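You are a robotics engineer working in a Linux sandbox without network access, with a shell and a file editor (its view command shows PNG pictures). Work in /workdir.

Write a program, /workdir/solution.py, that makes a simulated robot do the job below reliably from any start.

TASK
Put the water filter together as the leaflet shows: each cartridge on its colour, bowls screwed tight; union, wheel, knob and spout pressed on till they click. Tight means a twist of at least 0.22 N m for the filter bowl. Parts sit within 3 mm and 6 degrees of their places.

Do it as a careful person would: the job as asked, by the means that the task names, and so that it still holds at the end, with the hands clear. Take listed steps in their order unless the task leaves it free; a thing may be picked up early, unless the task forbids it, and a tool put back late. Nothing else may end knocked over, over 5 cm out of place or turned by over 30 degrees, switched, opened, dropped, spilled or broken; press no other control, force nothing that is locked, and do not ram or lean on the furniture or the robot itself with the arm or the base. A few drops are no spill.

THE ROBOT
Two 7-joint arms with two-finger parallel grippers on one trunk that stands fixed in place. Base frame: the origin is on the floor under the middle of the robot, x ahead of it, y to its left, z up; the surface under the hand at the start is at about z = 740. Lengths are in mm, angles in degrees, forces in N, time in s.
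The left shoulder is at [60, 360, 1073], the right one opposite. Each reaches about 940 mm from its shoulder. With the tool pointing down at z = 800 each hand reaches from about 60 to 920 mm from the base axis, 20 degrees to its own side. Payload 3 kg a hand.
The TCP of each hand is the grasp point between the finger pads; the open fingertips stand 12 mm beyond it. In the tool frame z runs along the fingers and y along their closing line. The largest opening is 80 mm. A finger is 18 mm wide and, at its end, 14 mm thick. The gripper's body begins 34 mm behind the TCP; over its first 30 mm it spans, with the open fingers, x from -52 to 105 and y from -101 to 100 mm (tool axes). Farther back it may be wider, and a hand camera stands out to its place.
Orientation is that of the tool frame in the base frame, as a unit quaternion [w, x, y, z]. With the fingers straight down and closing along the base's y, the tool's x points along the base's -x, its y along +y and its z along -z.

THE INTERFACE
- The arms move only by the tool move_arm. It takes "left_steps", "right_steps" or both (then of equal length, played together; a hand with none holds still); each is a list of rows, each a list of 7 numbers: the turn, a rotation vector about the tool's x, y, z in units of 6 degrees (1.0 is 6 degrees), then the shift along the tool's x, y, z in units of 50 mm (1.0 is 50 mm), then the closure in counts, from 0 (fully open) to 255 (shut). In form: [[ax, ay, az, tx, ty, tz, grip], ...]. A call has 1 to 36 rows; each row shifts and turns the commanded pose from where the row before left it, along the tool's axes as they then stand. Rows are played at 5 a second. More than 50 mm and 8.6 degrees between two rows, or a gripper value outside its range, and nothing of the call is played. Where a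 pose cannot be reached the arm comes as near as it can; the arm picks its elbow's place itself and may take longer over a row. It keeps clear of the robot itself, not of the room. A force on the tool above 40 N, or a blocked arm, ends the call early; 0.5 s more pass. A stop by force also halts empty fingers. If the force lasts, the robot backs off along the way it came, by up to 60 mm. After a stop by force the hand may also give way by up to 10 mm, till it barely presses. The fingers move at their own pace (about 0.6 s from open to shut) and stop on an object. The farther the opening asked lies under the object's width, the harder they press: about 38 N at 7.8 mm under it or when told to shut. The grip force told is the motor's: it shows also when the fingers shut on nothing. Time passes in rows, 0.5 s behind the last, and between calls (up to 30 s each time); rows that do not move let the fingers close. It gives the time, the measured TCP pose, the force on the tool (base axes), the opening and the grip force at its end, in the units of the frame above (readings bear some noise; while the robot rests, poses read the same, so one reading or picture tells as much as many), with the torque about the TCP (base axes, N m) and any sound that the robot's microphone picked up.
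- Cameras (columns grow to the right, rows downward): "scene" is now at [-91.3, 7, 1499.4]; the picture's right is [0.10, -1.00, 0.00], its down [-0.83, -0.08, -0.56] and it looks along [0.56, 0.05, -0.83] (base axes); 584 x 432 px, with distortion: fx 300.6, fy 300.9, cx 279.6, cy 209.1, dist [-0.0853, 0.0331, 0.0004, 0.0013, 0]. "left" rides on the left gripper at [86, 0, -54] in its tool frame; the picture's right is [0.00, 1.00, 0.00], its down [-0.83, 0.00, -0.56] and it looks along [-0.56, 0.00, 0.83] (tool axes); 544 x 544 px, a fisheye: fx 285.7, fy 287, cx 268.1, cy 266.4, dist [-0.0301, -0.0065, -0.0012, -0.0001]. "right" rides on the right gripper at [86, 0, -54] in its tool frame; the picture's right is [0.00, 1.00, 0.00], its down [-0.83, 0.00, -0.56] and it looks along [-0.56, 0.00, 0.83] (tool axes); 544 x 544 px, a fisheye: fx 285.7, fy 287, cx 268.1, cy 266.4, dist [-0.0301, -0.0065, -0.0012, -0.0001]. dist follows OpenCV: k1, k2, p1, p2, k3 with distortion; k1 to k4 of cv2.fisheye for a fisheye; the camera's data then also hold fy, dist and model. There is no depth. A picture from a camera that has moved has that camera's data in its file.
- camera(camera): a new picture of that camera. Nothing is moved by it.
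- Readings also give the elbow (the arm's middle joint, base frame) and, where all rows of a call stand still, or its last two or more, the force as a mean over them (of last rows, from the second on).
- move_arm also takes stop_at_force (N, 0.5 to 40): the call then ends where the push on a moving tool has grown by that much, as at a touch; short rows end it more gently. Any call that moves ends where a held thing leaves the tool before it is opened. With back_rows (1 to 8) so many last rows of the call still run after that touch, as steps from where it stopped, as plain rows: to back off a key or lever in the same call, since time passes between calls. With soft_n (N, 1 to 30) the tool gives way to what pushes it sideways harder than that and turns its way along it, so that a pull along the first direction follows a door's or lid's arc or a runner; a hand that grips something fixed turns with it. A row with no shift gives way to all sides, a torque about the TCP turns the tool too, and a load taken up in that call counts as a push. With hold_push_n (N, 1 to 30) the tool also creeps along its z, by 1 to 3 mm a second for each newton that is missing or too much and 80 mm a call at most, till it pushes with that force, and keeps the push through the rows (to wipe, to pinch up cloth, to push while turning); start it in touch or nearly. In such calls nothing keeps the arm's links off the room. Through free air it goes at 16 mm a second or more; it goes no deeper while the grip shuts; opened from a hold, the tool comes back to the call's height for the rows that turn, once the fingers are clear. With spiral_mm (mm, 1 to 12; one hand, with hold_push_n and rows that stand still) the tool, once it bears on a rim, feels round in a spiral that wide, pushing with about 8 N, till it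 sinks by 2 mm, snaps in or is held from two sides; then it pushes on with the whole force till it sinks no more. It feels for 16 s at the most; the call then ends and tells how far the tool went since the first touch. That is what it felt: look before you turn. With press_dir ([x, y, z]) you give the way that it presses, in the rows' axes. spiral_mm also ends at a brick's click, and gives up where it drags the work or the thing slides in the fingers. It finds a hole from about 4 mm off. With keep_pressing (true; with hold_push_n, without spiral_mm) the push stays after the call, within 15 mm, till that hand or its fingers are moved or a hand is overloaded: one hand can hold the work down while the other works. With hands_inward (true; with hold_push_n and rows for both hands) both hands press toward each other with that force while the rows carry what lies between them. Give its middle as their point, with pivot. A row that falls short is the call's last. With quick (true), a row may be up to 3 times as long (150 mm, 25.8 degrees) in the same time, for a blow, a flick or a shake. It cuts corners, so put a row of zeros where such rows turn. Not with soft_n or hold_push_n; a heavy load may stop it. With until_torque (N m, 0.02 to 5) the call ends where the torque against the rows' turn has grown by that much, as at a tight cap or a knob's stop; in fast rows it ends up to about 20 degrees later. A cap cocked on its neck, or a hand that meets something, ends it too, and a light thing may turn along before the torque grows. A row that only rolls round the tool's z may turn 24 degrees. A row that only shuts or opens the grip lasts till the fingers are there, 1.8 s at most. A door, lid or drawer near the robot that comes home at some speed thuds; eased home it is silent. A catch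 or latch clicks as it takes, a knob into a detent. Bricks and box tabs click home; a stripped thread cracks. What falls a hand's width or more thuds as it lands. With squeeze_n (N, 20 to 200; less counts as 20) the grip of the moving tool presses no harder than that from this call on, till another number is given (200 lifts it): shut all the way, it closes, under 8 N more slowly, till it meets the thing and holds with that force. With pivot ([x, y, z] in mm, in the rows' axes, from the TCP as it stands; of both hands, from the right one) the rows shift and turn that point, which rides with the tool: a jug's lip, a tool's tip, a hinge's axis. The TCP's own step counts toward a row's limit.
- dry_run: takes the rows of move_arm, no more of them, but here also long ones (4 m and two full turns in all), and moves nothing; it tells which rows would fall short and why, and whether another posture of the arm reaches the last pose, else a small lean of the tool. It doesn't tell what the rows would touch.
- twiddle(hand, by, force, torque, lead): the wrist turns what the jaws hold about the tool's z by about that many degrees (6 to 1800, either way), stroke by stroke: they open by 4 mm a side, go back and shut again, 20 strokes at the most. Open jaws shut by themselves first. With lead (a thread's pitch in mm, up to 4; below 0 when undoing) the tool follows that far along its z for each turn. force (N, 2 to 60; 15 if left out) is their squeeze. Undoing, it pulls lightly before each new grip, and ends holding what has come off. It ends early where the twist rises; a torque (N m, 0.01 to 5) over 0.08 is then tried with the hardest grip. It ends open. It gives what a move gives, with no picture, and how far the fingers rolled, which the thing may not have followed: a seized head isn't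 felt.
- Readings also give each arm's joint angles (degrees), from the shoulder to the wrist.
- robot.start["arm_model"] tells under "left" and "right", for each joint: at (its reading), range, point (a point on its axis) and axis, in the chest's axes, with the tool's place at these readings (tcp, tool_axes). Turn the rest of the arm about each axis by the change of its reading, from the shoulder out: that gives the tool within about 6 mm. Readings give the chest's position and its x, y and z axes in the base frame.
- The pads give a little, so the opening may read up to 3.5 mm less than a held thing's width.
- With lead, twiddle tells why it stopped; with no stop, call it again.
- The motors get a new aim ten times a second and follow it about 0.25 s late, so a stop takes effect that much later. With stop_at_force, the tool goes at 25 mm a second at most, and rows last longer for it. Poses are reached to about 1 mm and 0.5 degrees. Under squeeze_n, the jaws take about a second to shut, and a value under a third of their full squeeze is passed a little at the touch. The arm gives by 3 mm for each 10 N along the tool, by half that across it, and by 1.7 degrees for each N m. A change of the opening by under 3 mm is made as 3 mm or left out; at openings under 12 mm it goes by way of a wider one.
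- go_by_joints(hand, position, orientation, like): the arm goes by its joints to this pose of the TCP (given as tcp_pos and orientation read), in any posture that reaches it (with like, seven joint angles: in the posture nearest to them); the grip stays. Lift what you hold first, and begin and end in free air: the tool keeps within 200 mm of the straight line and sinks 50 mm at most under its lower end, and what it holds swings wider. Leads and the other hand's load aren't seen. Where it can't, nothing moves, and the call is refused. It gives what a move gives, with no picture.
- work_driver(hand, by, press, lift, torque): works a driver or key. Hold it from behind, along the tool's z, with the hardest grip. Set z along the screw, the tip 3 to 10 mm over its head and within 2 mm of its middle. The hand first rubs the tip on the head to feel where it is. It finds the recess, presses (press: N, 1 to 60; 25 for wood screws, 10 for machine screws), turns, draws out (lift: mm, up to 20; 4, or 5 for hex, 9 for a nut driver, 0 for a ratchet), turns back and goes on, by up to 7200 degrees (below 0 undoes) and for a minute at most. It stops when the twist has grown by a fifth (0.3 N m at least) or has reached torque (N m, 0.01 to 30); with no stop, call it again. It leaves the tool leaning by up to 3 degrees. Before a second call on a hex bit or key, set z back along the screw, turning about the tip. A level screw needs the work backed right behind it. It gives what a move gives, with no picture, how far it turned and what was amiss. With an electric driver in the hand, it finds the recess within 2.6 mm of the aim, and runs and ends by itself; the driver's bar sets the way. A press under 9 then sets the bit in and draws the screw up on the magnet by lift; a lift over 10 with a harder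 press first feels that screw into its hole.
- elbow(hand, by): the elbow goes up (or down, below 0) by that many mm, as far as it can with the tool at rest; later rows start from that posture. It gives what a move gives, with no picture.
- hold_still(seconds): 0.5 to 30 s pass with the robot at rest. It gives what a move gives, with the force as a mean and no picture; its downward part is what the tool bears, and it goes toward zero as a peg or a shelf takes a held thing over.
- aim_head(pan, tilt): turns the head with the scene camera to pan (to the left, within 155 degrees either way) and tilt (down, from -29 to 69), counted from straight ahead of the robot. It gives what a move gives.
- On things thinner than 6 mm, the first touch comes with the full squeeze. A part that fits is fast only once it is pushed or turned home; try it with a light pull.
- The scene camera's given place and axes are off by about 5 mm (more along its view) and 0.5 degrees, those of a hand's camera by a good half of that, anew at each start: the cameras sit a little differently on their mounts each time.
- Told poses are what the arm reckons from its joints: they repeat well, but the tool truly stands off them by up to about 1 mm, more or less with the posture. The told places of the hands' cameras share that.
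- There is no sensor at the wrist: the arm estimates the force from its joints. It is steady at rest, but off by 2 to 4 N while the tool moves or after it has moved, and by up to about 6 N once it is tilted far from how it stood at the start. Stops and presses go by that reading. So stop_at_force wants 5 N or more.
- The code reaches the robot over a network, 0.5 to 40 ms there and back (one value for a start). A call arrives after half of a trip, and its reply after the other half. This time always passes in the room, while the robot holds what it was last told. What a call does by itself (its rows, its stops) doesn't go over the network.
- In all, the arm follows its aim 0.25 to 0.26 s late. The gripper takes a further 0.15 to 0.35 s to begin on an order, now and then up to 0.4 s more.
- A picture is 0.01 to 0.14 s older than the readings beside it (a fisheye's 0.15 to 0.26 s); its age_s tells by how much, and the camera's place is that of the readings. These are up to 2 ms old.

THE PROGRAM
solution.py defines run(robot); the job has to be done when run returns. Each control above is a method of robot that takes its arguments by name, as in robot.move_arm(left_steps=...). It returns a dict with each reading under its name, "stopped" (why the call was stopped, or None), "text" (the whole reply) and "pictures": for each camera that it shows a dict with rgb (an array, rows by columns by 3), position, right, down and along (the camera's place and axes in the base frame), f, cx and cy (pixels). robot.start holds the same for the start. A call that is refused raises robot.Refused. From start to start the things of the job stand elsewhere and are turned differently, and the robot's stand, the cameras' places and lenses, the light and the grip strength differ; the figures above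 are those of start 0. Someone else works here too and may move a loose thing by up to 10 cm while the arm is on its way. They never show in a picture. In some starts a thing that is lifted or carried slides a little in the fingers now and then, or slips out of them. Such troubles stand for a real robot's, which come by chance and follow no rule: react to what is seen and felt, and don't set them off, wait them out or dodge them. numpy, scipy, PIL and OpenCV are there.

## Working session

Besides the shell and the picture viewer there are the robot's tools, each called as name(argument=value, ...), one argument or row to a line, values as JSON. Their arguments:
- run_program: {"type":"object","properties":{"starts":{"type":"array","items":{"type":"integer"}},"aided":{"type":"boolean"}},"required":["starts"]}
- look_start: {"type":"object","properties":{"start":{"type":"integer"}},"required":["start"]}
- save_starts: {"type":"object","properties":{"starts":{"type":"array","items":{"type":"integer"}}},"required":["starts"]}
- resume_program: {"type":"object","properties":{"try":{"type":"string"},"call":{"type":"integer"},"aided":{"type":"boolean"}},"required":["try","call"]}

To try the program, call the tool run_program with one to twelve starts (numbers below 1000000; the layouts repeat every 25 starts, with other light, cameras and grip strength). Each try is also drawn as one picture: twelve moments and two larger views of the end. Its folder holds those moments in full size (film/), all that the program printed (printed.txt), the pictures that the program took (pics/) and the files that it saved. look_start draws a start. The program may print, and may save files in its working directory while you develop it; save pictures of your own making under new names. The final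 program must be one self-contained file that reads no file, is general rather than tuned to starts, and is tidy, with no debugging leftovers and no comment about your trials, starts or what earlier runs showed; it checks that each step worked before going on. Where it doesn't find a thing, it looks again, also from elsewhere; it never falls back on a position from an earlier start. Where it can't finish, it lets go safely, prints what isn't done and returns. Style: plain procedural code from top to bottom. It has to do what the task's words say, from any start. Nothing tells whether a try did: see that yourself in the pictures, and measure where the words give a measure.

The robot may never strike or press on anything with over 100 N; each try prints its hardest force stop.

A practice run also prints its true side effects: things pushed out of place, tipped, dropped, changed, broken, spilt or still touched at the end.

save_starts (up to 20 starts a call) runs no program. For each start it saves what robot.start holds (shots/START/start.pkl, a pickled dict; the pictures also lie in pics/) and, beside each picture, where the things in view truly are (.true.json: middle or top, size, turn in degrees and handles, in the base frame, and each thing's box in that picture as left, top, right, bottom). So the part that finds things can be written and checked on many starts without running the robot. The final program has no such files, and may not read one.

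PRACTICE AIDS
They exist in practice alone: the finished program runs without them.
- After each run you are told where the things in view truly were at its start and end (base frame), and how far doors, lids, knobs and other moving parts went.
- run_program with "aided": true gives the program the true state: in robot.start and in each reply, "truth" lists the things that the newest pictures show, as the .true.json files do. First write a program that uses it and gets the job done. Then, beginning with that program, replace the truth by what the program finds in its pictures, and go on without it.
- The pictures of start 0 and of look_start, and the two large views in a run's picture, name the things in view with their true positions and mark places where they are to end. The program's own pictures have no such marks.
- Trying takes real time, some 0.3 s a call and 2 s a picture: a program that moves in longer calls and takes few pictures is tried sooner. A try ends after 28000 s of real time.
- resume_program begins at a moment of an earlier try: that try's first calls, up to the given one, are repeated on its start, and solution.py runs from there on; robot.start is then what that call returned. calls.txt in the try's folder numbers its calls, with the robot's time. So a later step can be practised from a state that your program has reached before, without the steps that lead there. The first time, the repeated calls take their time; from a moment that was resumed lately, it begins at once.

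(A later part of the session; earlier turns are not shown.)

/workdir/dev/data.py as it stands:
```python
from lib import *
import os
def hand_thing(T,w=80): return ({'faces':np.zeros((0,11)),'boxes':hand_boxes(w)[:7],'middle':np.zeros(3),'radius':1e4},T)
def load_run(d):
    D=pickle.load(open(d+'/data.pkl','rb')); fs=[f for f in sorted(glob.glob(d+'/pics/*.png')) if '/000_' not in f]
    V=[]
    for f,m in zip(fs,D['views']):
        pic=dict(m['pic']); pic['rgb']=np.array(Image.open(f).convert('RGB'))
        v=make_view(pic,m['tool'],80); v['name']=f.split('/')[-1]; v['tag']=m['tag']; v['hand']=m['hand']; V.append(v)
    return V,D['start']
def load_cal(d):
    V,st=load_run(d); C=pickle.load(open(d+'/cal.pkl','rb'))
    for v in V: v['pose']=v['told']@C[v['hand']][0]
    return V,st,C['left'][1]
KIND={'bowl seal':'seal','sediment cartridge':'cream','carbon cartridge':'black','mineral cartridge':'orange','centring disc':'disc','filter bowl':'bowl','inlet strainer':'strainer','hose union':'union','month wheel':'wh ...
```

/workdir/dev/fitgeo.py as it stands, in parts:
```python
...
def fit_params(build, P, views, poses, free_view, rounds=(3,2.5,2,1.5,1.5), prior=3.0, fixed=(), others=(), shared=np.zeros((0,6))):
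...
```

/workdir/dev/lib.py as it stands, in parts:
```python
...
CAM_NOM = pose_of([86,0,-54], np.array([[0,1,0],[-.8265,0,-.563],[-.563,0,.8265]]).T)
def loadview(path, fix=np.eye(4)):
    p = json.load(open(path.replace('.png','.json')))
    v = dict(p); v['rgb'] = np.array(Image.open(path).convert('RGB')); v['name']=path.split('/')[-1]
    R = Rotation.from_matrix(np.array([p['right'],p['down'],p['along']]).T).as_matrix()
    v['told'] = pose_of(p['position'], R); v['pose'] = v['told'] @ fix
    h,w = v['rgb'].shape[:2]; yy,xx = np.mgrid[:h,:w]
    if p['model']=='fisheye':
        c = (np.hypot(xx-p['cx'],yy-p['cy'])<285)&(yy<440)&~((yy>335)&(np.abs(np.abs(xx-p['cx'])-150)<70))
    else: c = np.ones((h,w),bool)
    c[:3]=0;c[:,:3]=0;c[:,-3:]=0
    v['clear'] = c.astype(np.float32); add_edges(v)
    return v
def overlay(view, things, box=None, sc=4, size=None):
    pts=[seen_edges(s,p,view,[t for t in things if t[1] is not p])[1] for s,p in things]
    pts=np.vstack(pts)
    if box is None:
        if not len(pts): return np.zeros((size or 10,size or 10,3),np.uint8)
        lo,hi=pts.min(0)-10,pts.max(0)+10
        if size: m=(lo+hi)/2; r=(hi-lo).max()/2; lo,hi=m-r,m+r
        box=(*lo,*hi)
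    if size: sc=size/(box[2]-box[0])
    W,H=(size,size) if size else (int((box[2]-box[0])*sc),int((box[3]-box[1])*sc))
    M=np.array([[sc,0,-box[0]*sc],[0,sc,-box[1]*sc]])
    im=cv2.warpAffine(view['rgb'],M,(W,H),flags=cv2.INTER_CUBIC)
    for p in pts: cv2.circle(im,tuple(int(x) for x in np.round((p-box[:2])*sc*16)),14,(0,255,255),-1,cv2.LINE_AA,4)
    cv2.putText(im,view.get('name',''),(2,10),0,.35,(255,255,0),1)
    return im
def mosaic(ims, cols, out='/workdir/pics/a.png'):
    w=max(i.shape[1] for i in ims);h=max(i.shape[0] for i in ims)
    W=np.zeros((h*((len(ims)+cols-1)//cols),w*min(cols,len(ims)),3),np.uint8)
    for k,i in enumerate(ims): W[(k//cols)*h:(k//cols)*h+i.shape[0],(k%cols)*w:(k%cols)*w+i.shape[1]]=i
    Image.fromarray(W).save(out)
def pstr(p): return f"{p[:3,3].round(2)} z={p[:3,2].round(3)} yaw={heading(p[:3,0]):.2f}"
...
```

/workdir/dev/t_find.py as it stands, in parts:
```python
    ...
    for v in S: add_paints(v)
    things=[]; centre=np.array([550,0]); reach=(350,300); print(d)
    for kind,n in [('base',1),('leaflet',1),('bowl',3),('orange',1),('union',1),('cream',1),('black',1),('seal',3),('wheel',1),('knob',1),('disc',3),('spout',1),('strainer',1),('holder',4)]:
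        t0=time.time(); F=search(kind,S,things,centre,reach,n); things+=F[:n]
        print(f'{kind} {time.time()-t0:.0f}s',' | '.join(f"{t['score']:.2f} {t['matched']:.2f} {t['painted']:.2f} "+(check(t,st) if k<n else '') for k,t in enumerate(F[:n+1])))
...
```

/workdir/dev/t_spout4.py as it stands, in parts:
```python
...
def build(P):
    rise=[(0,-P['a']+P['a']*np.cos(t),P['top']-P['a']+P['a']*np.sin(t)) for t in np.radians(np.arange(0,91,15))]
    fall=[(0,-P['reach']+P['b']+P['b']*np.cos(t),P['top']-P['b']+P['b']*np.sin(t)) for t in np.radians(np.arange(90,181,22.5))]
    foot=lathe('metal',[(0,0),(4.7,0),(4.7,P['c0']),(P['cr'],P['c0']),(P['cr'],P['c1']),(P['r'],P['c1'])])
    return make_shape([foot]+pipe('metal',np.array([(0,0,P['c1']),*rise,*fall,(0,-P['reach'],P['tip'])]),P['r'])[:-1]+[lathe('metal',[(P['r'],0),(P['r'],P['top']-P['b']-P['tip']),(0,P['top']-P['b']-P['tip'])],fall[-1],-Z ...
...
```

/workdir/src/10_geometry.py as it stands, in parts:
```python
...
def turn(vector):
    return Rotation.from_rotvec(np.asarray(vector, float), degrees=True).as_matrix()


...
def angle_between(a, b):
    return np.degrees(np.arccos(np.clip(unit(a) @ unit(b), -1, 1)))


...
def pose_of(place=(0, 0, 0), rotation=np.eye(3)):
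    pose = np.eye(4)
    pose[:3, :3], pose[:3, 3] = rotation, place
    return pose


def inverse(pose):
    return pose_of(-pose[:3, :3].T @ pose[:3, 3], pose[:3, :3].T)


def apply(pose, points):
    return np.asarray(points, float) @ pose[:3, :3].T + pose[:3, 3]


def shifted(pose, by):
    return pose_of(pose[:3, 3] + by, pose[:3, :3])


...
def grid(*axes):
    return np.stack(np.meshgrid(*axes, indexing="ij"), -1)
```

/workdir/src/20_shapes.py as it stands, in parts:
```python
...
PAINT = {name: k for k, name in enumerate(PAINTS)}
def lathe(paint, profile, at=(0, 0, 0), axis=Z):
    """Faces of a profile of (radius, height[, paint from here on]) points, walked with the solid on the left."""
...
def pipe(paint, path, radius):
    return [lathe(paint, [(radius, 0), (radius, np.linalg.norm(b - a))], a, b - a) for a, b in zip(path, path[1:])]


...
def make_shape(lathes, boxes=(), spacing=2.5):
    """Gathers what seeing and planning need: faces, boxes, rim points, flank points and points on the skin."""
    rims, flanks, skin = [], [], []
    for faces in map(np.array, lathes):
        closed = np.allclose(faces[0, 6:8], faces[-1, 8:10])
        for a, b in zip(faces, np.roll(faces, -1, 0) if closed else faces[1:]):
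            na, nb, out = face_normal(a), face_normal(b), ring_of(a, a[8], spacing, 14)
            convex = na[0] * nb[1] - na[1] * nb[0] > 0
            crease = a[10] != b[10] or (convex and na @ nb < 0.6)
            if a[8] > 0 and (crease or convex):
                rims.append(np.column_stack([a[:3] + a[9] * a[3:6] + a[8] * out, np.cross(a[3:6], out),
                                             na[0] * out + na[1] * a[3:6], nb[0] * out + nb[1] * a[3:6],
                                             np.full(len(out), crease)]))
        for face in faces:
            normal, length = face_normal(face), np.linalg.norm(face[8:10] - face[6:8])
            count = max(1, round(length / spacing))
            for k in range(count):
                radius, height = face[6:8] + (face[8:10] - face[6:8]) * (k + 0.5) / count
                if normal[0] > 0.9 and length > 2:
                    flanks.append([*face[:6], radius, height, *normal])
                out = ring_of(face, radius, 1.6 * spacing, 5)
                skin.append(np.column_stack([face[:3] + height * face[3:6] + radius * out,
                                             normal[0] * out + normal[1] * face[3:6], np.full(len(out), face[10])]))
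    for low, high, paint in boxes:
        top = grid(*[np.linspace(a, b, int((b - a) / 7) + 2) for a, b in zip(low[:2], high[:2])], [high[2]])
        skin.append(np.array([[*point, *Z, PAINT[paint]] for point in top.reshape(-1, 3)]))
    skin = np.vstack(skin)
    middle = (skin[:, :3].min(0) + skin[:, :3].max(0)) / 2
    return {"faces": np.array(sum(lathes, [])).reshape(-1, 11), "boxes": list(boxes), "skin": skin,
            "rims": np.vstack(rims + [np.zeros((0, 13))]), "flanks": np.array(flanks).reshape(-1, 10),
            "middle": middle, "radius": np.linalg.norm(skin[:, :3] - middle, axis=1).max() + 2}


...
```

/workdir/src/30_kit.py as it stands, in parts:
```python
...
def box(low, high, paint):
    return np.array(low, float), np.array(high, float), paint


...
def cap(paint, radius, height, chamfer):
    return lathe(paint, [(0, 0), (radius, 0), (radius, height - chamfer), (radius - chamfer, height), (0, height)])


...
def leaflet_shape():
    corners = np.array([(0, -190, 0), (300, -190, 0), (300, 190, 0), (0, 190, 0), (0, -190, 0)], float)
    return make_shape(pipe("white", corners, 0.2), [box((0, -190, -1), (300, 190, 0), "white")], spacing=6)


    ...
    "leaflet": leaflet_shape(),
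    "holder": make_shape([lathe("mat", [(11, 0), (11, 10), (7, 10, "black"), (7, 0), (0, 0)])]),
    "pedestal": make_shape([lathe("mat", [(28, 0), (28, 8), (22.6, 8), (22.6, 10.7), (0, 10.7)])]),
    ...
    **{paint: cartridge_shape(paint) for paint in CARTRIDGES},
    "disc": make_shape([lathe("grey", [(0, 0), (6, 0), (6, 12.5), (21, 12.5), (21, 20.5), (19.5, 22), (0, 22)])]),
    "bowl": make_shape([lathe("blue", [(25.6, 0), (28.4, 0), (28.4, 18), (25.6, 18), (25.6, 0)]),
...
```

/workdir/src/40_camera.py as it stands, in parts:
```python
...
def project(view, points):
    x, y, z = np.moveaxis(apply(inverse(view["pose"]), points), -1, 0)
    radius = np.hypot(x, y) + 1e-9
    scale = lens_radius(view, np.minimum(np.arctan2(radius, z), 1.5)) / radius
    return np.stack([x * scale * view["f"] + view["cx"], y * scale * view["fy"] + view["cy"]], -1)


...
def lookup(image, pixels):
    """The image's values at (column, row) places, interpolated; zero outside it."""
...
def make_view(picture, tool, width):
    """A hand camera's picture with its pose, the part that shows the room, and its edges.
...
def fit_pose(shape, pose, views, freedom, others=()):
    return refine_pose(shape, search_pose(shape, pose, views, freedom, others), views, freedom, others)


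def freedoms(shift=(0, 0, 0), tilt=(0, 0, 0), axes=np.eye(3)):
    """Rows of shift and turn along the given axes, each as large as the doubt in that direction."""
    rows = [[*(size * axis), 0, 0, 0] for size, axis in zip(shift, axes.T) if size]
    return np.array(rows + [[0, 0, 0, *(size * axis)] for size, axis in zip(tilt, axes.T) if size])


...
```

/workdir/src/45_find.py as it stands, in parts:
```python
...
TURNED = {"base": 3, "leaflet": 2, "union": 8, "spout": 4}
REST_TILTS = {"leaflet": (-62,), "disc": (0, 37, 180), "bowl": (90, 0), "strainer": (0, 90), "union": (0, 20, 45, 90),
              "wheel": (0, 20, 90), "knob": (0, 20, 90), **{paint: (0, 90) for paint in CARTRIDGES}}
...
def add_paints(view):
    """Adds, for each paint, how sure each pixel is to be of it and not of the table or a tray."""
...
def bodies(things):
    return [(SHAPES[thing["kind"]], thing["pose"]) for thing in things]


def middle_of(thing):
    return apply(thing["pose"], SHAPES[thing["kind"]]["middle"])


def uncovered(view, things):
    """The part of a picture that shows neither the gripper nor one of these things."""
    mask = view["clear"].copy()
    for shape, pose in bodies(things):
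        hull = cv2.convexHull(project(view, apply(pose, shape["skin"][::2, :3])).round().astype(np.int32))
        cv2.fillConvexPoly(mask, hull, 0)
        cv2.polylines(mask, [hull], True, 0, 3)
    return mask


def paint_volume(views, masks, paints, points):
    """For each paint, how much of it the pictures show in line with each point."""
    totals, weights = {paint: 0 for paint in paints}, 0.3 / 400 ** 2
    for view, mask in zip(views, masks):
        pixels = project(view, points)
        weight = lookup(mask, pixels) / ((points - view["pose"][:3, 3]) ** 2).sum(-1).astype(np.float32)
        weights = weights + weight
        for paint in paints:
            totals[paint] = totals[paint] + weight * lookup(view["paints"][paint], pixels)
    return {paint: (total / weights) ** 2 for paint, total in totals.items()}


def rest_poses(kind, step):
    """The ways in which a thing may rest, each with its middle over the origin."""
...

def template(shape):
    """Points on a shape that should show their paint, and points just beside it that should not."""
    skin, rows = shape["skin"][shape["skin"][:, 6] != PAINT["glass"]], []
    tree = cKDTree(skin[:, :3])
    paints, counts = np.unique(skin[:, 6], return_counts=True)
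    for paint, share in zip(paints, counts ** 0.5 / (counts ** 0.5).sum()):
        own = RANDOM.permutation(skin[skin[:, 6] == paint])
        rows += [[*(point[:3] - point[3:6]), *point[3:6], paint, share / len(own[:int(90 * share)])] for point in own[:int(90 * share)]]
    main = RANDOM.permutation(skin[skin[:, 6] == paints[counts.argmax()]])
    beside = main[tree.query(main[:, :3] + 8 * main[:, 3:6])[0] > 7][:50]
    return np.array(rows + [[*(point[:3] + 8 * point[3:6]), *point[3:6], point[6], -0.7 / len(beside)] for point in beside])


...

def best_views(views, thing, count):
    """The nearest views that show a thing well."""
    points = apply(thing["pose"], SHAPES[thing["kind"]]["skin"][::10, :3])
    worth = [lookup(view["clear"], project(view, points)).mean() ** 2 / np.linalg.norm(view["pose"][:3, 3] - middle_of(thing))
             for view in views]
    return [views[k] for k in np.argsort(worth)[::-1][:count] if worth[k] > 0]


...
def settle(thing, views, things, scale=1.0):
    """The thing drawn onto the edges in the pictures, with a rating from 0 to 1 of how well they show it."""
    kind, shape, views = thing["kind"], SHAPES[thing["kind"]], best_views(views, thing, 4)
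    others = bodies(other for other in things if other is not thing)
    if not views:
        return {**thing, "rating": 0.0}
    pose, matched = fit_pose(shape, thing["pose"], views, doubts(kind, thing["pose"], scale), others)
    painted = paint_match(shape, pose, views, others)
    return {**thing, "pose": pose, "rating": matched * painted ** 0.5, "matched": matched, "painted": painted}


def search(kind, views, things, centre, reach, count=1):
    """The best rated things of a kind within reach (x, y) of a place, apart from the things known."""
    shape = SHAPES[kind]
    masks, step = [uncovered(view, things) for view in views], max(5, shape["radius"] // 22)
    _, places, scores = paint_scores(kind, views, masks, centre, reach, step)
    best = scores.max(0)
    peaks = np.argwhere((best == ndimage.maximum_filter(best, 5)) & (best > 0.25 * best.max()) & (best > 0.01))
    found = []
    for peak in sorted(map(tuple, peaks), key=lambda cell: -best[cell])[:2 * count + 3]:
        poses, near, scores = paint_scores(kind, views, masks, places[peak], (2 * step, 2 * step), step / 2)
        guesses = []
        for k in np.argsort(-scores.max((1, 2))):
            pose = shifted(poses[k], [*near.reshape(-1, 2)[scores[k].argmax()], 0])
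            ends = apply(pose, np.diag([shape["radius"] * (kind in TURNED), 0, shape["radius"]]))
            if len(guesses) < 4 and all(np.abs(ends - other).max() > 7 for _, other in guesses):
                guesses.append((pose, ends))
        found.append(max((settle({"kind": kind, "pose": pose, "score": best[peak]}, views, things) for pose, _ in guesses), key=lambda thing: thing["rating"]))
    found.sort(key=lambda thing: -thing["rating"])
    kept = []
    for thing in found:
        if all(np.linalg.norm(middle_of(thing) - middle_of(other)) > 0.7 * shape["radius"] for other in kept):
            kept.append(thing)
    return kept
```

```bash
cd /workdir; python - <<'EOF'
s=open('src/20_shapes.py').read()
old=s[s.index('    for low, high, paint in boxes:\n        top'):s.index('    skin = np.vstack(skin)')]
new='''    for low, high, paint in boxes:
        for normal in (X, Y, Z, -X, -Y):
            start, stop = np.where(normal > 0, high, low), np.where(normal < 0, low, high)
            side = grid(*[np.linspace(a, b, int(np.ceil((b - a) / 7)) + 1) for a, b in zip(start, stop)])
            skin.append(np.array([[*point, *normal, PAINT[paint]] for point in side.reshape(-1, 3)]))
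'''
s=s.replace(old,new)
open('src/20_shapes.py','w').write(s)
s=open('src/45_find.py').read()
a=s.index('def uncovered'); b=s.index('def paint_volume')
s=s[:a]+'''def hull_in(view, points):
    return cv2.convexHull(project(view, points).round().astype(np.int32))


def uncovered(view, things, table):
    """The part of a picture that lies over the table and shows neither the gripper nor one of these things."""
    mask = cv2.fillConvexPoly(np.zeros_like(view["clear"]), hull_in(view, table), 1) * view["clear"]
    for shape, pose in bodies(things):
        hull = hull_in(view, apply(pose, shape["skin"][:, :3]))
        cv2.polylines(cv2.fillConvexPoly(mask, hull, 0), [hull], True, 0, 3)
    return mask


'''+s[b:]
a=s.index('def template'); b=s.index('def best_views')
s=s[:a]+'''def template(shape, gap):
    """Points on a shape that should show their paint, and points a gap beside it that should not."""
    skin, inside = RANDOM.permutation(shape["skin"][shape["skin"][:, 6] != PAINT["glass"]]), []
    paints, counts = np.unique(skin[:, 6], return_counts=True)
    for paint, share in zip(paints, counts ** 0.5 / (counts ** 0.5).sum()):
        own = skin[skin[:, 6] == paint][:int(80 * share) + 1]
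        inside += [[*(point[:3] - point[3:6]), paint, share / len(own)] for point in own]
    beside = skin[skin[:, 6] == paints[counts.argmax()]]
    beside[:, :3] += gap * beside[:, 3:6]
    return np.array(inside), beside[cKDTree(skin[:, :3]).query(beside[:, :3])[0] > 0.85 * gap]


def paint_scores(kind, views, masks, centre, reach, step):
    """Rest poses, a grid of places, and how well the paint agrees with each pose at each place."""
    shape, poses = SHAPES[kind], rest_poses(kind, step)
    inside, beside = template(shape, 6 + shape["radius"] / 12)
    rim = int((1.1 * shape["radius"] + 6) / step) + 2
    top = max(apply(pose, beside[:, :3])[:, 2].max() for pose in poses)
    xs, ys = (middle + step * np.arange(-(half // step) - rim, half // step + rim + 1) for middle, half in zip(centre, reach))
    volume = paint_volume(views, masks, set(inside[:, 3]), np.moveaxis(grid(xs, ys, np.arange(TABLE, top + step, step)), 2, 0))
    places = grid(xs[rim:-rim], ys[rim:-rim])
    scores = np.zeros((len(poses), *places.shape[:2]), np.float32)
    for score, pose in zip(scores, poses):
        level = beside[np.abs(beside[:, 3:6] @ pose[2, :3]) < 0.45][:40]
        marks = np.vstack([inside, np.column_stack([level[:, :3], level[:, 6], np.full(len(level), -0.7 / len(level))])])
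        cells = np.round((apply(pose, marks[:, :3]) - TABLE * Z) / step + [rim, rim, 0]).astype(int).clip(0)
        for (i, j, k), (paint, weight) in zip(cells, marks[:, 3:]):
            score += np.float32(weight) * volume[paint][k, i:i + score.shape[0], j:j + score.shape[1]]
    return poses, places, scores


'''+s[b:]
a=s.index('def search(')
s=s[:a]+'''def tilt_of(pose):
    return angle_between(pose[:3, 2], Z)


def identify(kind, views, masks, things, place, step):
    """The best rated pose of a thing that lies at about this place."""
    poses, places, scores = paint_scores(kind, views, masks, place, (4 * step, 4 * step), step)
    radius, guesses, tilts = SHAPES[kind]["radius"], [], []
    for k in np.argsort(-scores.max((1, 2))):
        pose = shifted(poses[k], [*places.reshape(-1, 2)[scores[k].argmax()], 0])
        ends = apply(pose, np.diag([radius * (kind in TURNED), 0, radius]))
        if all(np.abs(ends - other).max() > 6 for _, other in guesses) and tilts.count(round(tilt_of(pose))) < 2 + (kind in TURNED):
            guesses.append((pose, ends))
            tilts.append(round(tilt_of(pose)))
    return max((settle({"kind": kind, "pose": pose}, views, things) for pose, _ in guesses), key=lambda thing: thing["rating"])


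def search(kind, views, things, table, centre, reach, count=1):
    """The best rated things of a kind within reach (x, y) of a place, apart from the things known."""
    radius = SHAPES[kind]["radius"]
    masks, step = [uncovered(view, things, table) for view in views], max(5, radius // 22)
    _, places, scores = paint_scores(kind, views, masks, centre, reach, step)
    best = scores.max(0)
    peaks = np.argwhere((best == ndimage.maximum_filter(best, 5)) & (best > max(0.3 * best.max(), 0.01)))
    peaks = sorted(map(tuple, peaks), key=lambda peak: -best[peak])[:2 * count + 3]
    found = [{**identify(kind, views, masks, things, places[peak], step / 2), "score": best[peak]} for peak in peaks]
    kept = []
    for thing in sorted(found, key=lambda thing: -thing["rating"]):
        if all(np.linalg.norm(middle_of(thing) - middle_of(other)) > 0.7 * radius for other in kept):
            kept.append(thing)
    return kept


def find_table(views):
    """Points along the table's edge."""
    points = grid(np.arange(50, 1300, 8), np.arange(-1200, 1200, 8), [TABLE])[:, :, 0]
    volume = paint_volume(views, [view["clear"] for view in views], [PAINT["wood"], PAINT["mat"]], points)
    patches, _ = ndimage.label(ndimage.binary_opening(sum(volume.values()) > 0.3, iterations=4))
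    sizes = np.bincount(patches.ravel())
    corners = cv2.convexHull(points[(patches > 0) & (sizes[patches] > 1000)][:, :2].astype(np.float32))[:, 0]
    edge = np.linspace(corners, np.roll(corners, 1, 0), 30).reshape(-1, 2)
    return np.column_stack([edge, np.full(len(edge), TABLE)])


'''
s=s.replace('''    return {**thing, "pose": pose, "rating": matched * painted ** 0.5,''','''    return {**thing, "pose": pose, "rating": matched * painted ** 0.5,''')
open('src/45_find.py','w').write(s)
s=open('dev/t_find.py').read()
s=s.replace("things=[]; centre","table=find_table(S); print(table.min(0),table.max(0)); things=[]; centre").replace("search(kind,S,things,centre","search(kind,S,things,table,centre")
open('dev/t_find.py','w').write(s)
EOF
cd dev; python t_find.py ../runs/026_start100 > /tmp/a.txt & python t_find.py ../runs/026_start102 > /tmp/b.txt; wait; cat /tmp/a.txt /tmp/b.txt
```

```text
[ 226. -624.  740.] [1082.  968.  740.]
../runs/026_start100
base 6s 0.33 0.65 0.72 d=0.4 tilt 0/0 yaw -0 | 0.17 0.19 0.62 
leaflet 5s 0.42 0.34 0.84 [743. 207. 869.] tilt 62 yaw -3
bowl 7s 0.53 0.69 0.84 d=0.5 tilt 90/90 | 0.55 0.67 0.84 d=1.2 tilt 90/90 | 0.53 0.63 0.85 d=1.1 tilt 89/90 | 0.29 0.44 0.49 
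orange 3s 0.42 0.65 0.75 d=1.2 tilt 1/0 | 0.14 0.31 0.09 
union 5s 0.57 0.89 0.87 d=0.7 tilt 1/0 yaw 0
cream 3s 0.28 0.62 0.48 d=1.4 tilt 0/0 | 0.16 0.30 0.19 
black 2s 0.42 0.74 0.73 d=1.0 tilt 89/90 | 0.13 0.31 0.10 
seal 1s 0.30 0.71 0.71 d=1.4 tilt 0/0 | 0.35 0.61 0.75 d=0.8 tilt 1/0 | 0.34 0.61 0.59 d=0.5 tilt 1/0 | 0.12 0.24 0.19 
wheel 1s 0.62 0.61 0.87 d=0.7 tilt 19/19
knob 1s 0.57 0.81 0.77 [ 348. -238.  758.] tilt 1 yaw -0
disc 2s 0.51 0.66 0.72 d=1.2 tilt 39/37 | 0.58 0.65 0.69 d=1.2 tilt 1/0 | 0.58 0.51 0.81 d=1.8 tilt 23/0
spout 5s 0.44 0.31 0.81 [652.  70. 814.] tilt 0 yaw -6 | 0.45 0.29 0.89 
strainer 2s 0.49 0.48 0.89 d=307.3 tilt 95/0 | 0.47 0.40 0.91 
holder 1s 0.23 0.20 0.54 [584. 280. 751.] tilt 0 yaw 0 | 0.12 0.18 0.55 [582. 492. 750.] tilt 0 yaw 0 | 0.13 0.16 0.59 [292. 325. 753.] tilt 0 yaw 0 | 0.10 0.17 0.47 [ 433. -357.  752.] tilt 0 yaw 0 | 0.16 0.13 0.60 
[ 226. -656.  740.] [1074. 1016.  740.]
../runs/026_start102
base 6s 0.35 0.62 0.70 d=0.4 tilt 0/0 yaw 0 | 0.17 0.22 0.61 
leaflet 5s 0.54 0.40 0.82 [713.  77. 872.] tilt 61 yaw 4
bowl 7s 0.51 0.61 0.84 d=2.0 tilt 90/90 | 0.53 0.60 0.86 d=1.7 tilt 90/90 | 0.49 0.57 0.90 d=1.5 tilt 90/90 | 0.38 0.19 0.66 
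orange 2s 0.36 0.62 0.67 d=2.0 tilt 0/0 | 0.11 0.28 0.11 
union 3s 0.45 0.73 0.74 d=3.9 tilt 3/18 yaw -2
cream 3s 0.30 0.62 0.65 d=1.3 tilt 0/0 | 0.17 0.28 0.36 
black 3s 0.40 0.65 0.78 d=1.6 tilt 1/0 | 0.13 0.16 0.17 
seal 1s 0.31 0.65 0.75 d=1.3 tilt 1/0 | 0.36 0.59 0.77 d=1.2 tilt 1/0 | 0.31 0.65 0.63 d=0.8 tilt 1/0
wheel 1s 0.59 0.56 0.87 d=2.7 tilt 7/0
knob 1s 0.64 0.61 0.86 [ 503. -154.  759.] tilt 3 yaw 0
disc 2s 0.63 0.62 0.77 d=1.6 tilt 1/0 | 0.60 0.53 0.86 d=1.8 tilt 27/0 | 0.55 0.51 0.78 d=2.4 tilt 18/0 | 0.38 0.47 0.81 
spout 5s 0.33 0.29 0.64 [ 708. -133.  814.] tilt 1 yaw 95 | 0.41 0.22 0.87 
strainer 2s 0.53 0.49 0.88 d=555.0 tilt 112/0 | 0.34 0.33 0.91 
holder 1s 0.14 0.21 0.56 [575. 365. 752.] tilt 0 yaw 0 | 0.18 0.20 0.52 [568. 300. 751.] tilt 0 yaw 0 | 0.14 0.18 0.61 [413. 351. 753.] tilt 0 yaw 0 | 0.12 0.18 0.46 [ 450. -152.  755.] tilt 0 yaw 0 | 0.14 0.14 0.60 
```

```bash
cd /workdir/dev; python - <<'EOF'
s=open('lib.py').read()
a=s.index('def loadview'); b=s.index('def overlay')
s=s[:a]+'''def loadview(path, fix=np.eye(4), w=80):
    p = json.load(open(path.replace('.png','.json'))); p['rgb'] = np.array(Image.open(path).convert('RGB'))
    R = Rotation.from_matrix(np.array([p['right'],p['down'],p['along']]).T).as_matrix()
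    v = make_view(p, pose_of(p['position'], R)@inverse(CAM_NOM), w); v['name']=path.split('/')[-1]; v['pose']=v['told']@fix
    return v
def crop(v,p,r,size=300,gamma=.8):
    c=project(v,np.array([p],float))[0]; r=r*286/np.linalg.norm(v['pose'][:3,3]-p); sc=size/(2*r)
    return cv2.warpAffine((255*(v['rgb']/255.)**gamma).astype(np.uint8),np.array([[sc,0,-(c[0]-r)*sc],[0,sc,-(c[1]-r)*sc]]),(size,size),flags=cv2.INTER_CUBIC)
'''+s[b:]
open('lib.py','w').write(s)
EOF
cat > t_x.py <<'EOF'
from data import *
he=pickle.load(open('he25.pkl','rb'))
def V(h,ns): return [loadview(f'../runs/006_start25/pics/{n:03d}_{h}.png',he[h]) for n in ns]
ims=[]
for v in V('left',[179,175]): ims.append(overlay(v,[(SHAPES['disc'],pose_of([593,395,748]))],size=260))
ims.append(crop(V('left',[147])[0],[253,306,751],32,260)); ims.append(crop(V('left',[152])[0],[264,472,751],32,260))
ims.append(crop(V('right',[102])[0],[483,-377,753],26,260))
ims.append(crop(V('left',[179])[0],[545,395,753],26,260))
W,st,B=load_cal('../runs/026_start102'); T=pickle.load(open('../runs/026_start102/things.pkl','rb')); S=[v for v in W if v['tag']=='survey']
for t in [t for t in T if t['kind']=='disc'][1:]:
    for v in best_views(S,t,2): ims.append(overlay(v,bodies([t]),size=260))
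t=T[1]
for v in best_views(S,t,2): ims.append(overlay(v,bodies([t]),size=260))
mosaic(ims,6)
EOF
python t_x.py
```

```text
(no output)
```

View /workdir/pics/a.png

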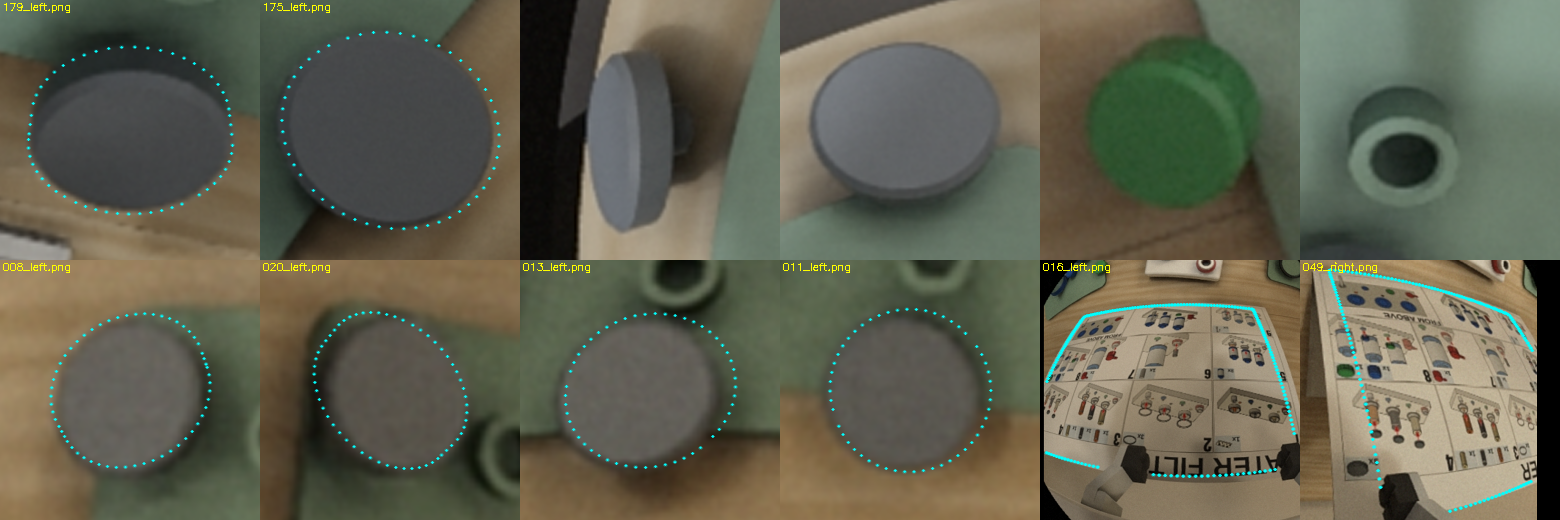

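```bash
cd /workdir/dev; sed -i 's/(convex and na @ nb < 0.6)/(convex and na @ nb < 0.75)/' ../src/20_shapes.py; cat > t_x.py <<'EOF'
from data import *
from fitgeo import fit_params
he=pickle.load(open('he25.pkl','rb'))
def V(h,ns): return [loadview(f'../runs/006_start25/pics/{n:03d}_{h}.png',he[h]) for n in ns]
ims=[]
def do(name,build,P,views,pose,free,fixed=(),show=(0,),rounds=(3,2.5,2,1.5,1.5),per=freedoms((.15,.15,.15))):
    print('---',name)
    p,m=fit_pose(build(P),pose,views,free)
    P,poses=fit_params(build,P,views,[p]*len(views),per,shared=free,fixed=fixed,rounds=rounds,prior=1)
    print(pstr(poses[0]))
    for i in show: ims.append(overlay(views[i],[(build(P),poses[i])],size=260))
    return P,poses
disc=lambda P: make_shape([lathe('grey',[(0,0),(6,0),(6,P['z']),(P['r'],P['z']),(P['r'],P['h']-P['c']),(P['r']-P['c'],P['h']),(0,P['h'])])])
do('disc',disc,dict(r=20.5,h=22,z=13,c=1.5),V('left',[175,179,184,170]),pose_of([593,395,748]),freedoms((2,2,0),(1,1,0)),fixed=('c',),show=(0,1))
do('disc',disc,dict(r=20.5,h=22,z=13,c=1.5),V('left',[152,157]),pose_of([264,472,740]),freedoms((2,2,0),(1,1,0)),fixed=('c',),show=(0,1))
hold=lambda P: make_shape([lathe("mat", [(P['r'], 0), (P['r'], P['h']), (P['ri'], P['h'], "black"), (P['ri'], 0), (0, 0)])])
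Vs=V('left',[179,184,175,170])
for v in Vs: add_paints(v)
best=max((fit_pose(hold(dict(r=10.5,h=11,ri=6.5)),pose_of([x,y,748]),Vs,freedoms((3,3,0))) for x in (540,550,560) for y in (385,395,405)),key=lambda a:a[1]); print(pstr(best[0]),best[1])
do('holder',hold,dict(r=10.5,h=11,ri=6.5),Vs,best[0],freedoms((1,1,0)),show=(0,1))
# leaflet
W,st,B=load_cal('../runs/026_start103'); S=[v for v in W if v['tag']=='survey']
def leaf(P):
    c=np.array([(0,-P['w'],0),(P['h'],-P['w'],0),(P['h'],P['w'],0),(0,P['w'],0),(0,-P['w'],0)],float); return make_shape(pipe('white',c,.05),spacing=6)
Vs=[S[k] for k in (2,3,4,8,9,10)]
R=[]
for w in (200,205,210,215):
  for h in (300,315,330):
    for x in (735,745,755):
      for y in (60,80,100):
        p,m=fit_pose(leaf(dict(w=w,h=h)),pose_of([x,y,740],turn(Z*2)@turn(Y*-62)),Vs[1:5:3],freedoms((6,8,0),(0,2,1))); R.append((m,w,h,p))
m,w,h,p=max(R,key=lambda a:a[0]); print(m,w,h)
P,ps=do('leaf',leaf,dict(w=w,h=h),Vs,p,freedoms((3,3,1),(0,1,1)),show=(0,1,2,3,4,5),rounds=(6,5,4,3,2,2)); print(tilt_of(ps[0]),apply(ps[0],[P['h'],0,0]))
mosaic(ims,6)
EOF
time python t_x.py
```

```text
--- disc
rms 0.267 match 0.51
r=20.81(0.07), h=21.82(0.23), z=12.43(0.34)
[592.14 394.42 747.96] z=[-0.003  0.002  1.   ] yaw=0.00
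--- disc
rms 0.278 match 0.64
r=21.01(0.10), h=22.16(0.47), z=12.41(0.57)
[263.43 471.31 740.06] z=[-0.03   0.002  1.   ] yaw=-0.00
[549.02 390.14 748.  ] z=[0. 0. 1.] yaw=0.00 0.48484686845425806
--- holder
rms 0.262 match 0.84
r=10.26(0.06), h=13.12(0.26), ri=6.59(0.09)
[549.17 390.66 748.07] z=[0. 0. 1.] yaw=0.00
0.49634051382132743 210 315
--- leaf
rms 0.235 match 0.46
w=209.77(0.33), h=315.00(1.00)
[723.1   75.68 748.66] z=[-0.854  0.002  0.52 ] yaw=-0.16
58.672077114564885 [ 886.88041123   75.22069766 1017.73655281]
real	0m9.652s
user	0m15.081s
sys	0m0.323s
```

View /workdir/pics/a.png

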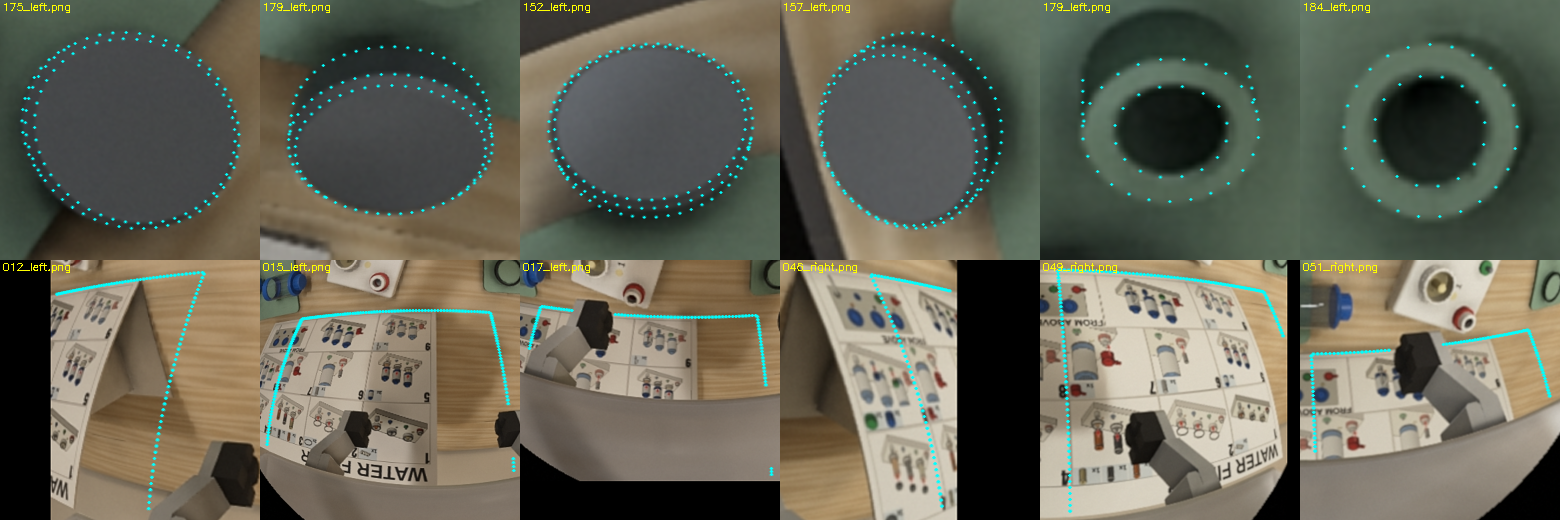

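```bash
cd /workdir/dev; sed -i 's/(convex and na @ nb < 0.75)/(convex and na @ nb < 0.6)/' ../src/20_shapes.py; python - <<'EOF'
s=open('../src/30_kit.py').read()
s=s.replace("(6, 12.5), (21, 12.5), (21, 20.5), (19.5, 22), (0, 22)","(6, 12.4), (20.9, 12.4), (20.9, 20.8), (18.8, 22), (0, 22)")
s=s.replace("(radius, height - chamfer), (radius - chamfer, height)","(radius, height - 0.7 * chamfer), (radius - 1.2 * chamfer, height)")
s=s.replace('[(11, 0), (11, 10), (7, 10, "black"), (7, 0), (0, 0)]','[(10.3, 0), (10.3, 13), (6.6, 13, "black"), (6.6, 0), (0, 0)]')
open('../src/30_kit.py','w').write(s)
EOF
cat > t_x.py <<'EOF'
from data import *
from scipy.optimize import minimize
ims=[]
for d,x0,y0 in (('103',730,0),('100',630,60)):
    W,st,B=load_cal('../runs/026_start'+d); S=[v for v in W if v['tag']=='survey']; Vs=[S[k] for k in (3,9,4,10)]
    G=[cv2.GaussianBlur(v['rgb'].astype(np.float32).mean(2),(0,0),1.5) for v in Vs]
    def pl(x): return pose_of([x[0],y0,740],turn(Z*x[1])@turn(Y*-x[2]))
    g=grid(np.arange(20,240,2.),np.arange(-130,130,2.),[0])[:,:,0]
    def cost(x):
        P=apply(pl(x),g); I=[lookup(im,project(v,P)) for v,im in zip(Vs,G)]; M=[lookup(v['clear'],project(v,P))>.99 for v in Vs]; c=0
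        I=[i-cv2.blur(i,(15,15)) for i in I]
        for a,b in ((0,1),(0,2),(1,3)):
            m=M[a]&M[b]
            if m.sum()>500: c-=np.corrcoef(I[a][m],I[b][m])[0,1]
        return c
    x=min(((a,b,c) for a in range(x0-25,x0+26,5) for b in (-2,0,2,4) for c in range(56,72,3)),key=cost); x=minimize(cost,x,method='Nelder-Mead').x; print(x,cost(x),B[:3,3])
    g=grid(np.arange(360,-20,-1.),np.arange(280,-280,-1.),[0])[:,:,0]; P=apply(pl(x),g); im=0;w=1e-6
    for v in S[2:5]+S[8:11]:
        m=(lookup(v['clear'],project(v,P))>.99)[...,None]*(1e2/np.linalg.norm(P-v['pose'][:3,3],axis=2,keepdims=True))**4; im=im+m*lookup(v['rgb'],project(v,P)); w=w+m
    im=(im/w).astype(np.uint8)
    for k in range(0,560,40): cv2.putText(im,str(280-k),(k,375),0,.35,(255,0,0),1); im[355:365,k]=(255,0,0)
    for k in range(0,380,20): cv2.putText(im,str(360-k),(12,k+4),0,.35,(255,0,0),1); im[k,:10]=(255,0,0)
    ims.append(im)
mosaic(ims,2)
EOF
time python t_x.py
```

```text
[718.55443968   0.0003608   60.18592   ] -2.8695653037858575 [529.8656999   80.79541332 740.45853927]
[639.37840357  -3.23746125  60.19581574] -2.7613072865089263 [435.49668727  46.18106581 740.77172366]
real	0m5.637s
user	0m5.490s
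sys	0m0.372s
```

View /workdir/pics/a.png

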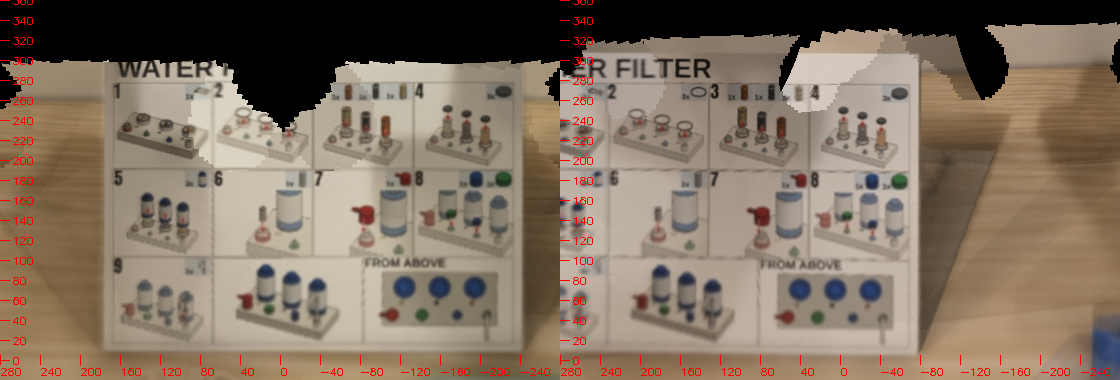

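```bash
cd /workdir/dev; python - <<'EOF'
s=open('../src/30_kit.py').read()
s=s.replace("[(0, -190, 0), (300, -190, 0), (300, 190, 0), (0, 190, 0), (0, -190, 0)]","[(6, -210, 0), (306, -210, 0), (306, 210, 0), (6, 210, 0), (6, -210, 0)]").replace("box((0, -190, -1), (300, 190, 0)","box((0, -210, -1), (306, 210, 0)")
open('../src/30_kit.py','w').write(s)
s=open('../src/45_find.py').read()
s=s.replace('"leaflet": (-62,)','"leaflet": (-60,)')
open('../src/45_find.py','w').write(s)
EOF
export OMP_NUM_THREADS=1 OPENBLAS_NUM_THREADS=1; python t_find.py ../runs/026_start10[01] > /tmp/a.txt & python t_find.py ../runs/026_start10[23] > /tmp/b.txt; wait; cat /tmp/a.txt /tmp/b.txt | grep -v "^base\|^orange\|^bowl\|^seal\|^black"
```

```text
[ 226. -624.  740.] [1082.  968.  740.]
../runs/026_start100
leaflet 5s 0.48 0.86 0.86 [725. 188. 873.] tilt 60 yaw -4 | 0.26 0.15 0.41 
union 3s 0.57 0.82 0.86 d=0.6 tilt 0/0 yaw -0
cream 3s 0.25 0.62 0.52 d=1.4 tilt 1/0 | 0.09 0.44 0.57 
wheel 1s 0.60 0.72 0.88 d=0.9 tilt 15/19
knob 1s 0.57 0.70 0.76 [ 348. -238.  759.] tilt 1 yaw -0
disc 2s 0.51 0.64 0.74 d=1.2 tilt 36/37 | 0.57 0.53 0.71 d=2.1 tilt 3/0 | 0.58 0.42 0.83 d=0.8 tilt 22/0
spout 5s 0.27 0.18 0.83 [748. 376. 814.] tilt 0 yaw -59 | 0.19 0.17 0.62 
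strainer 2s 0.28 0.66 0.62 d=0.9 tilt 1/0 | 0.27 0.41 0.59 
holder 1s 0.10 0.30 0.28 [ 391. -360.  754.] tilt 0 yaw 0 | 0.14 0.17 0.51 [584. 282. 753.] tilt 0 yaw 0 | 0.10 0.17 0.45 [532. 279. 754.] tilt 0 yaw 0 | 0.10 0.17 0.43 [394. 268. 755.] tilt 0 yaw 0 | 0.11 0.15 0.48 
[ 274. -616.  740.] [1114.  968.  740.]
../runs/026_start101
leaflet 5s 0.38 0.49 0.73 [796. 108. 870.] tilt 59 yaw -2
union 4s 0.56 0.82 0.85 d=0.8 tilt 1/0 yaw -1
cream 3s 0.27 0.61 0.68 d=1.0 tilt 1/0 | 0.11 0.21 0.38 
wheel 1s 0.65 0.66 0.86 d=1.5 tilt 2/0
knob 1s 0.62 0.81 0.86 [ 498. -205.  759.] tilt 3 yaw 0
disc 2s 0.57 0.54 0.78 d=2.5 tilt 14/0 | 0.57 0.49 0.79 d=1.5 tilt 2/3 | 0.56 0.42 0.79 d=2.6 tilt 2/0
spout 4s 0.28 0.23 0.85 [387. 692. 815.] tilt 0 yaw -23 | 0.25 0.32 0.38 
strainer 2s 0.33 0.38 0.75 d=501.3 tilt 106/0 | 0.22 0.28 0.36 
holder 1s 0.08 0.27 0.41 [621. 286. 755.] tilt 0 yaw 0 | 0.10 0.22 0.43 [ 345. -281.  755.] tilt 0 yaw 0 | 0.14 0.18 0.51 [620. 324. 754.] tilt 0 yaw 0 | 0.12 0.17 0.50 [616. 264. 755.] tilt 0 yaw 0 | 0.14 0.16 0.53 
[ 226. -656.  740.] [1074. 1016.  740.]
../runs/026_start102
leaflet 5s 0.41 0.20 0.73 [738. 126. 874.] tilt 61 yaw -12
union 3s 0.50 0.61 0.72 d=2.7 tilt 3/18 yaw -4
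cream 3s 0.31 0.62 0.69 d=1.3 tilt 0/0 | 0.18 0.31 0.30 
wheel 1s 0.60 0.53 0.85 d=2.3 tilt 13/0
knob 1s 0.65 0.61 0.86 [ 503. -154.  759.] tilt 2 yaw 0
disc 2s 0.63 0.58 0.79 d=1.7 tilt 2/0 | 0.37 0.48 0.77 d=293.8 tilt 41/0 | 0.54 0.49 0.75 d=2.6 tilt 2/0 | 0.58 0.47 0.78 
spout 5s 0.40 0.28 0.89 [661. 197. 815.] tilt 1 yaw 9 | 0.40 0.27 0.86 
strainer 2s 0.49 0.49 0.88 d=543.6 tilt 85/0 | 0.49 0.44 0.91 
holder 1s 0.12 0.19 0.49 [576. 365. 753.] tilt 0 yaw 0 | 0.12 0.17 0.55 [413. 350. 754.] tilt 0 yaw 0 | 0.15 0.18 0.51 [569. 303. 753.] tilt 0 yaw 0 | 0.08 0.18 0.38 [ 451. -151.  755.] tilt 0 yaw 0 | 0.09 0.15 0.48 
[ 322. -656.  740.] [1130.  736.  740.]
../runs/026_start103
leaflet 5s 0.46 0.80 0.77 [797. -32. 874.] tilt 60 yaw -0
union 4s 0.56 0.79 0.83 d=0.6 tilt 1/0 yaw -1
cream 3s 0.24 0.66 0.66 d=1.1 tilt 0/0 | 0.09 0.28 0.58 
wheel 1s 0.58 0.67 0.83 d=2.9 tilt 8/0
knob 1s 0.53 0.73 0.68 [ 431. -223.  761.] tilt 3 yaw -131
disc 2s 0.63 0.67 0.68 d=1.3 tilt 1/0 | 0.63 0.45 0.77 d=1.7 tilt 1/3 | 0.60 0.43 0.80 d=1.4 tilt 10/4
spout 4s 0.17 0.51 0.45 [ 455. -306.  814.] tilt 2 yaw -90 | 0.12 0.25 0.73 
strainer 2s 0.44 0.57 0.64 d=1.3 tilt 90/90 | 0.18 0.33 0.79 
holder 1s 0.12 0.25 0.41 [482. 263. 755.] tilt 0 yaw 0 | 0.18 0.17 0.53 [662. 284. 754.] tilt 0 yaw 0 | 0.10 0.15 0.55 [ 594. -147.  755.] tilt 0 yaw 0 | 0.10 0.16 0.47 [442. 275. 754.] tilt 0 yaw 0 | 0.10 0.15 0.49 
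```

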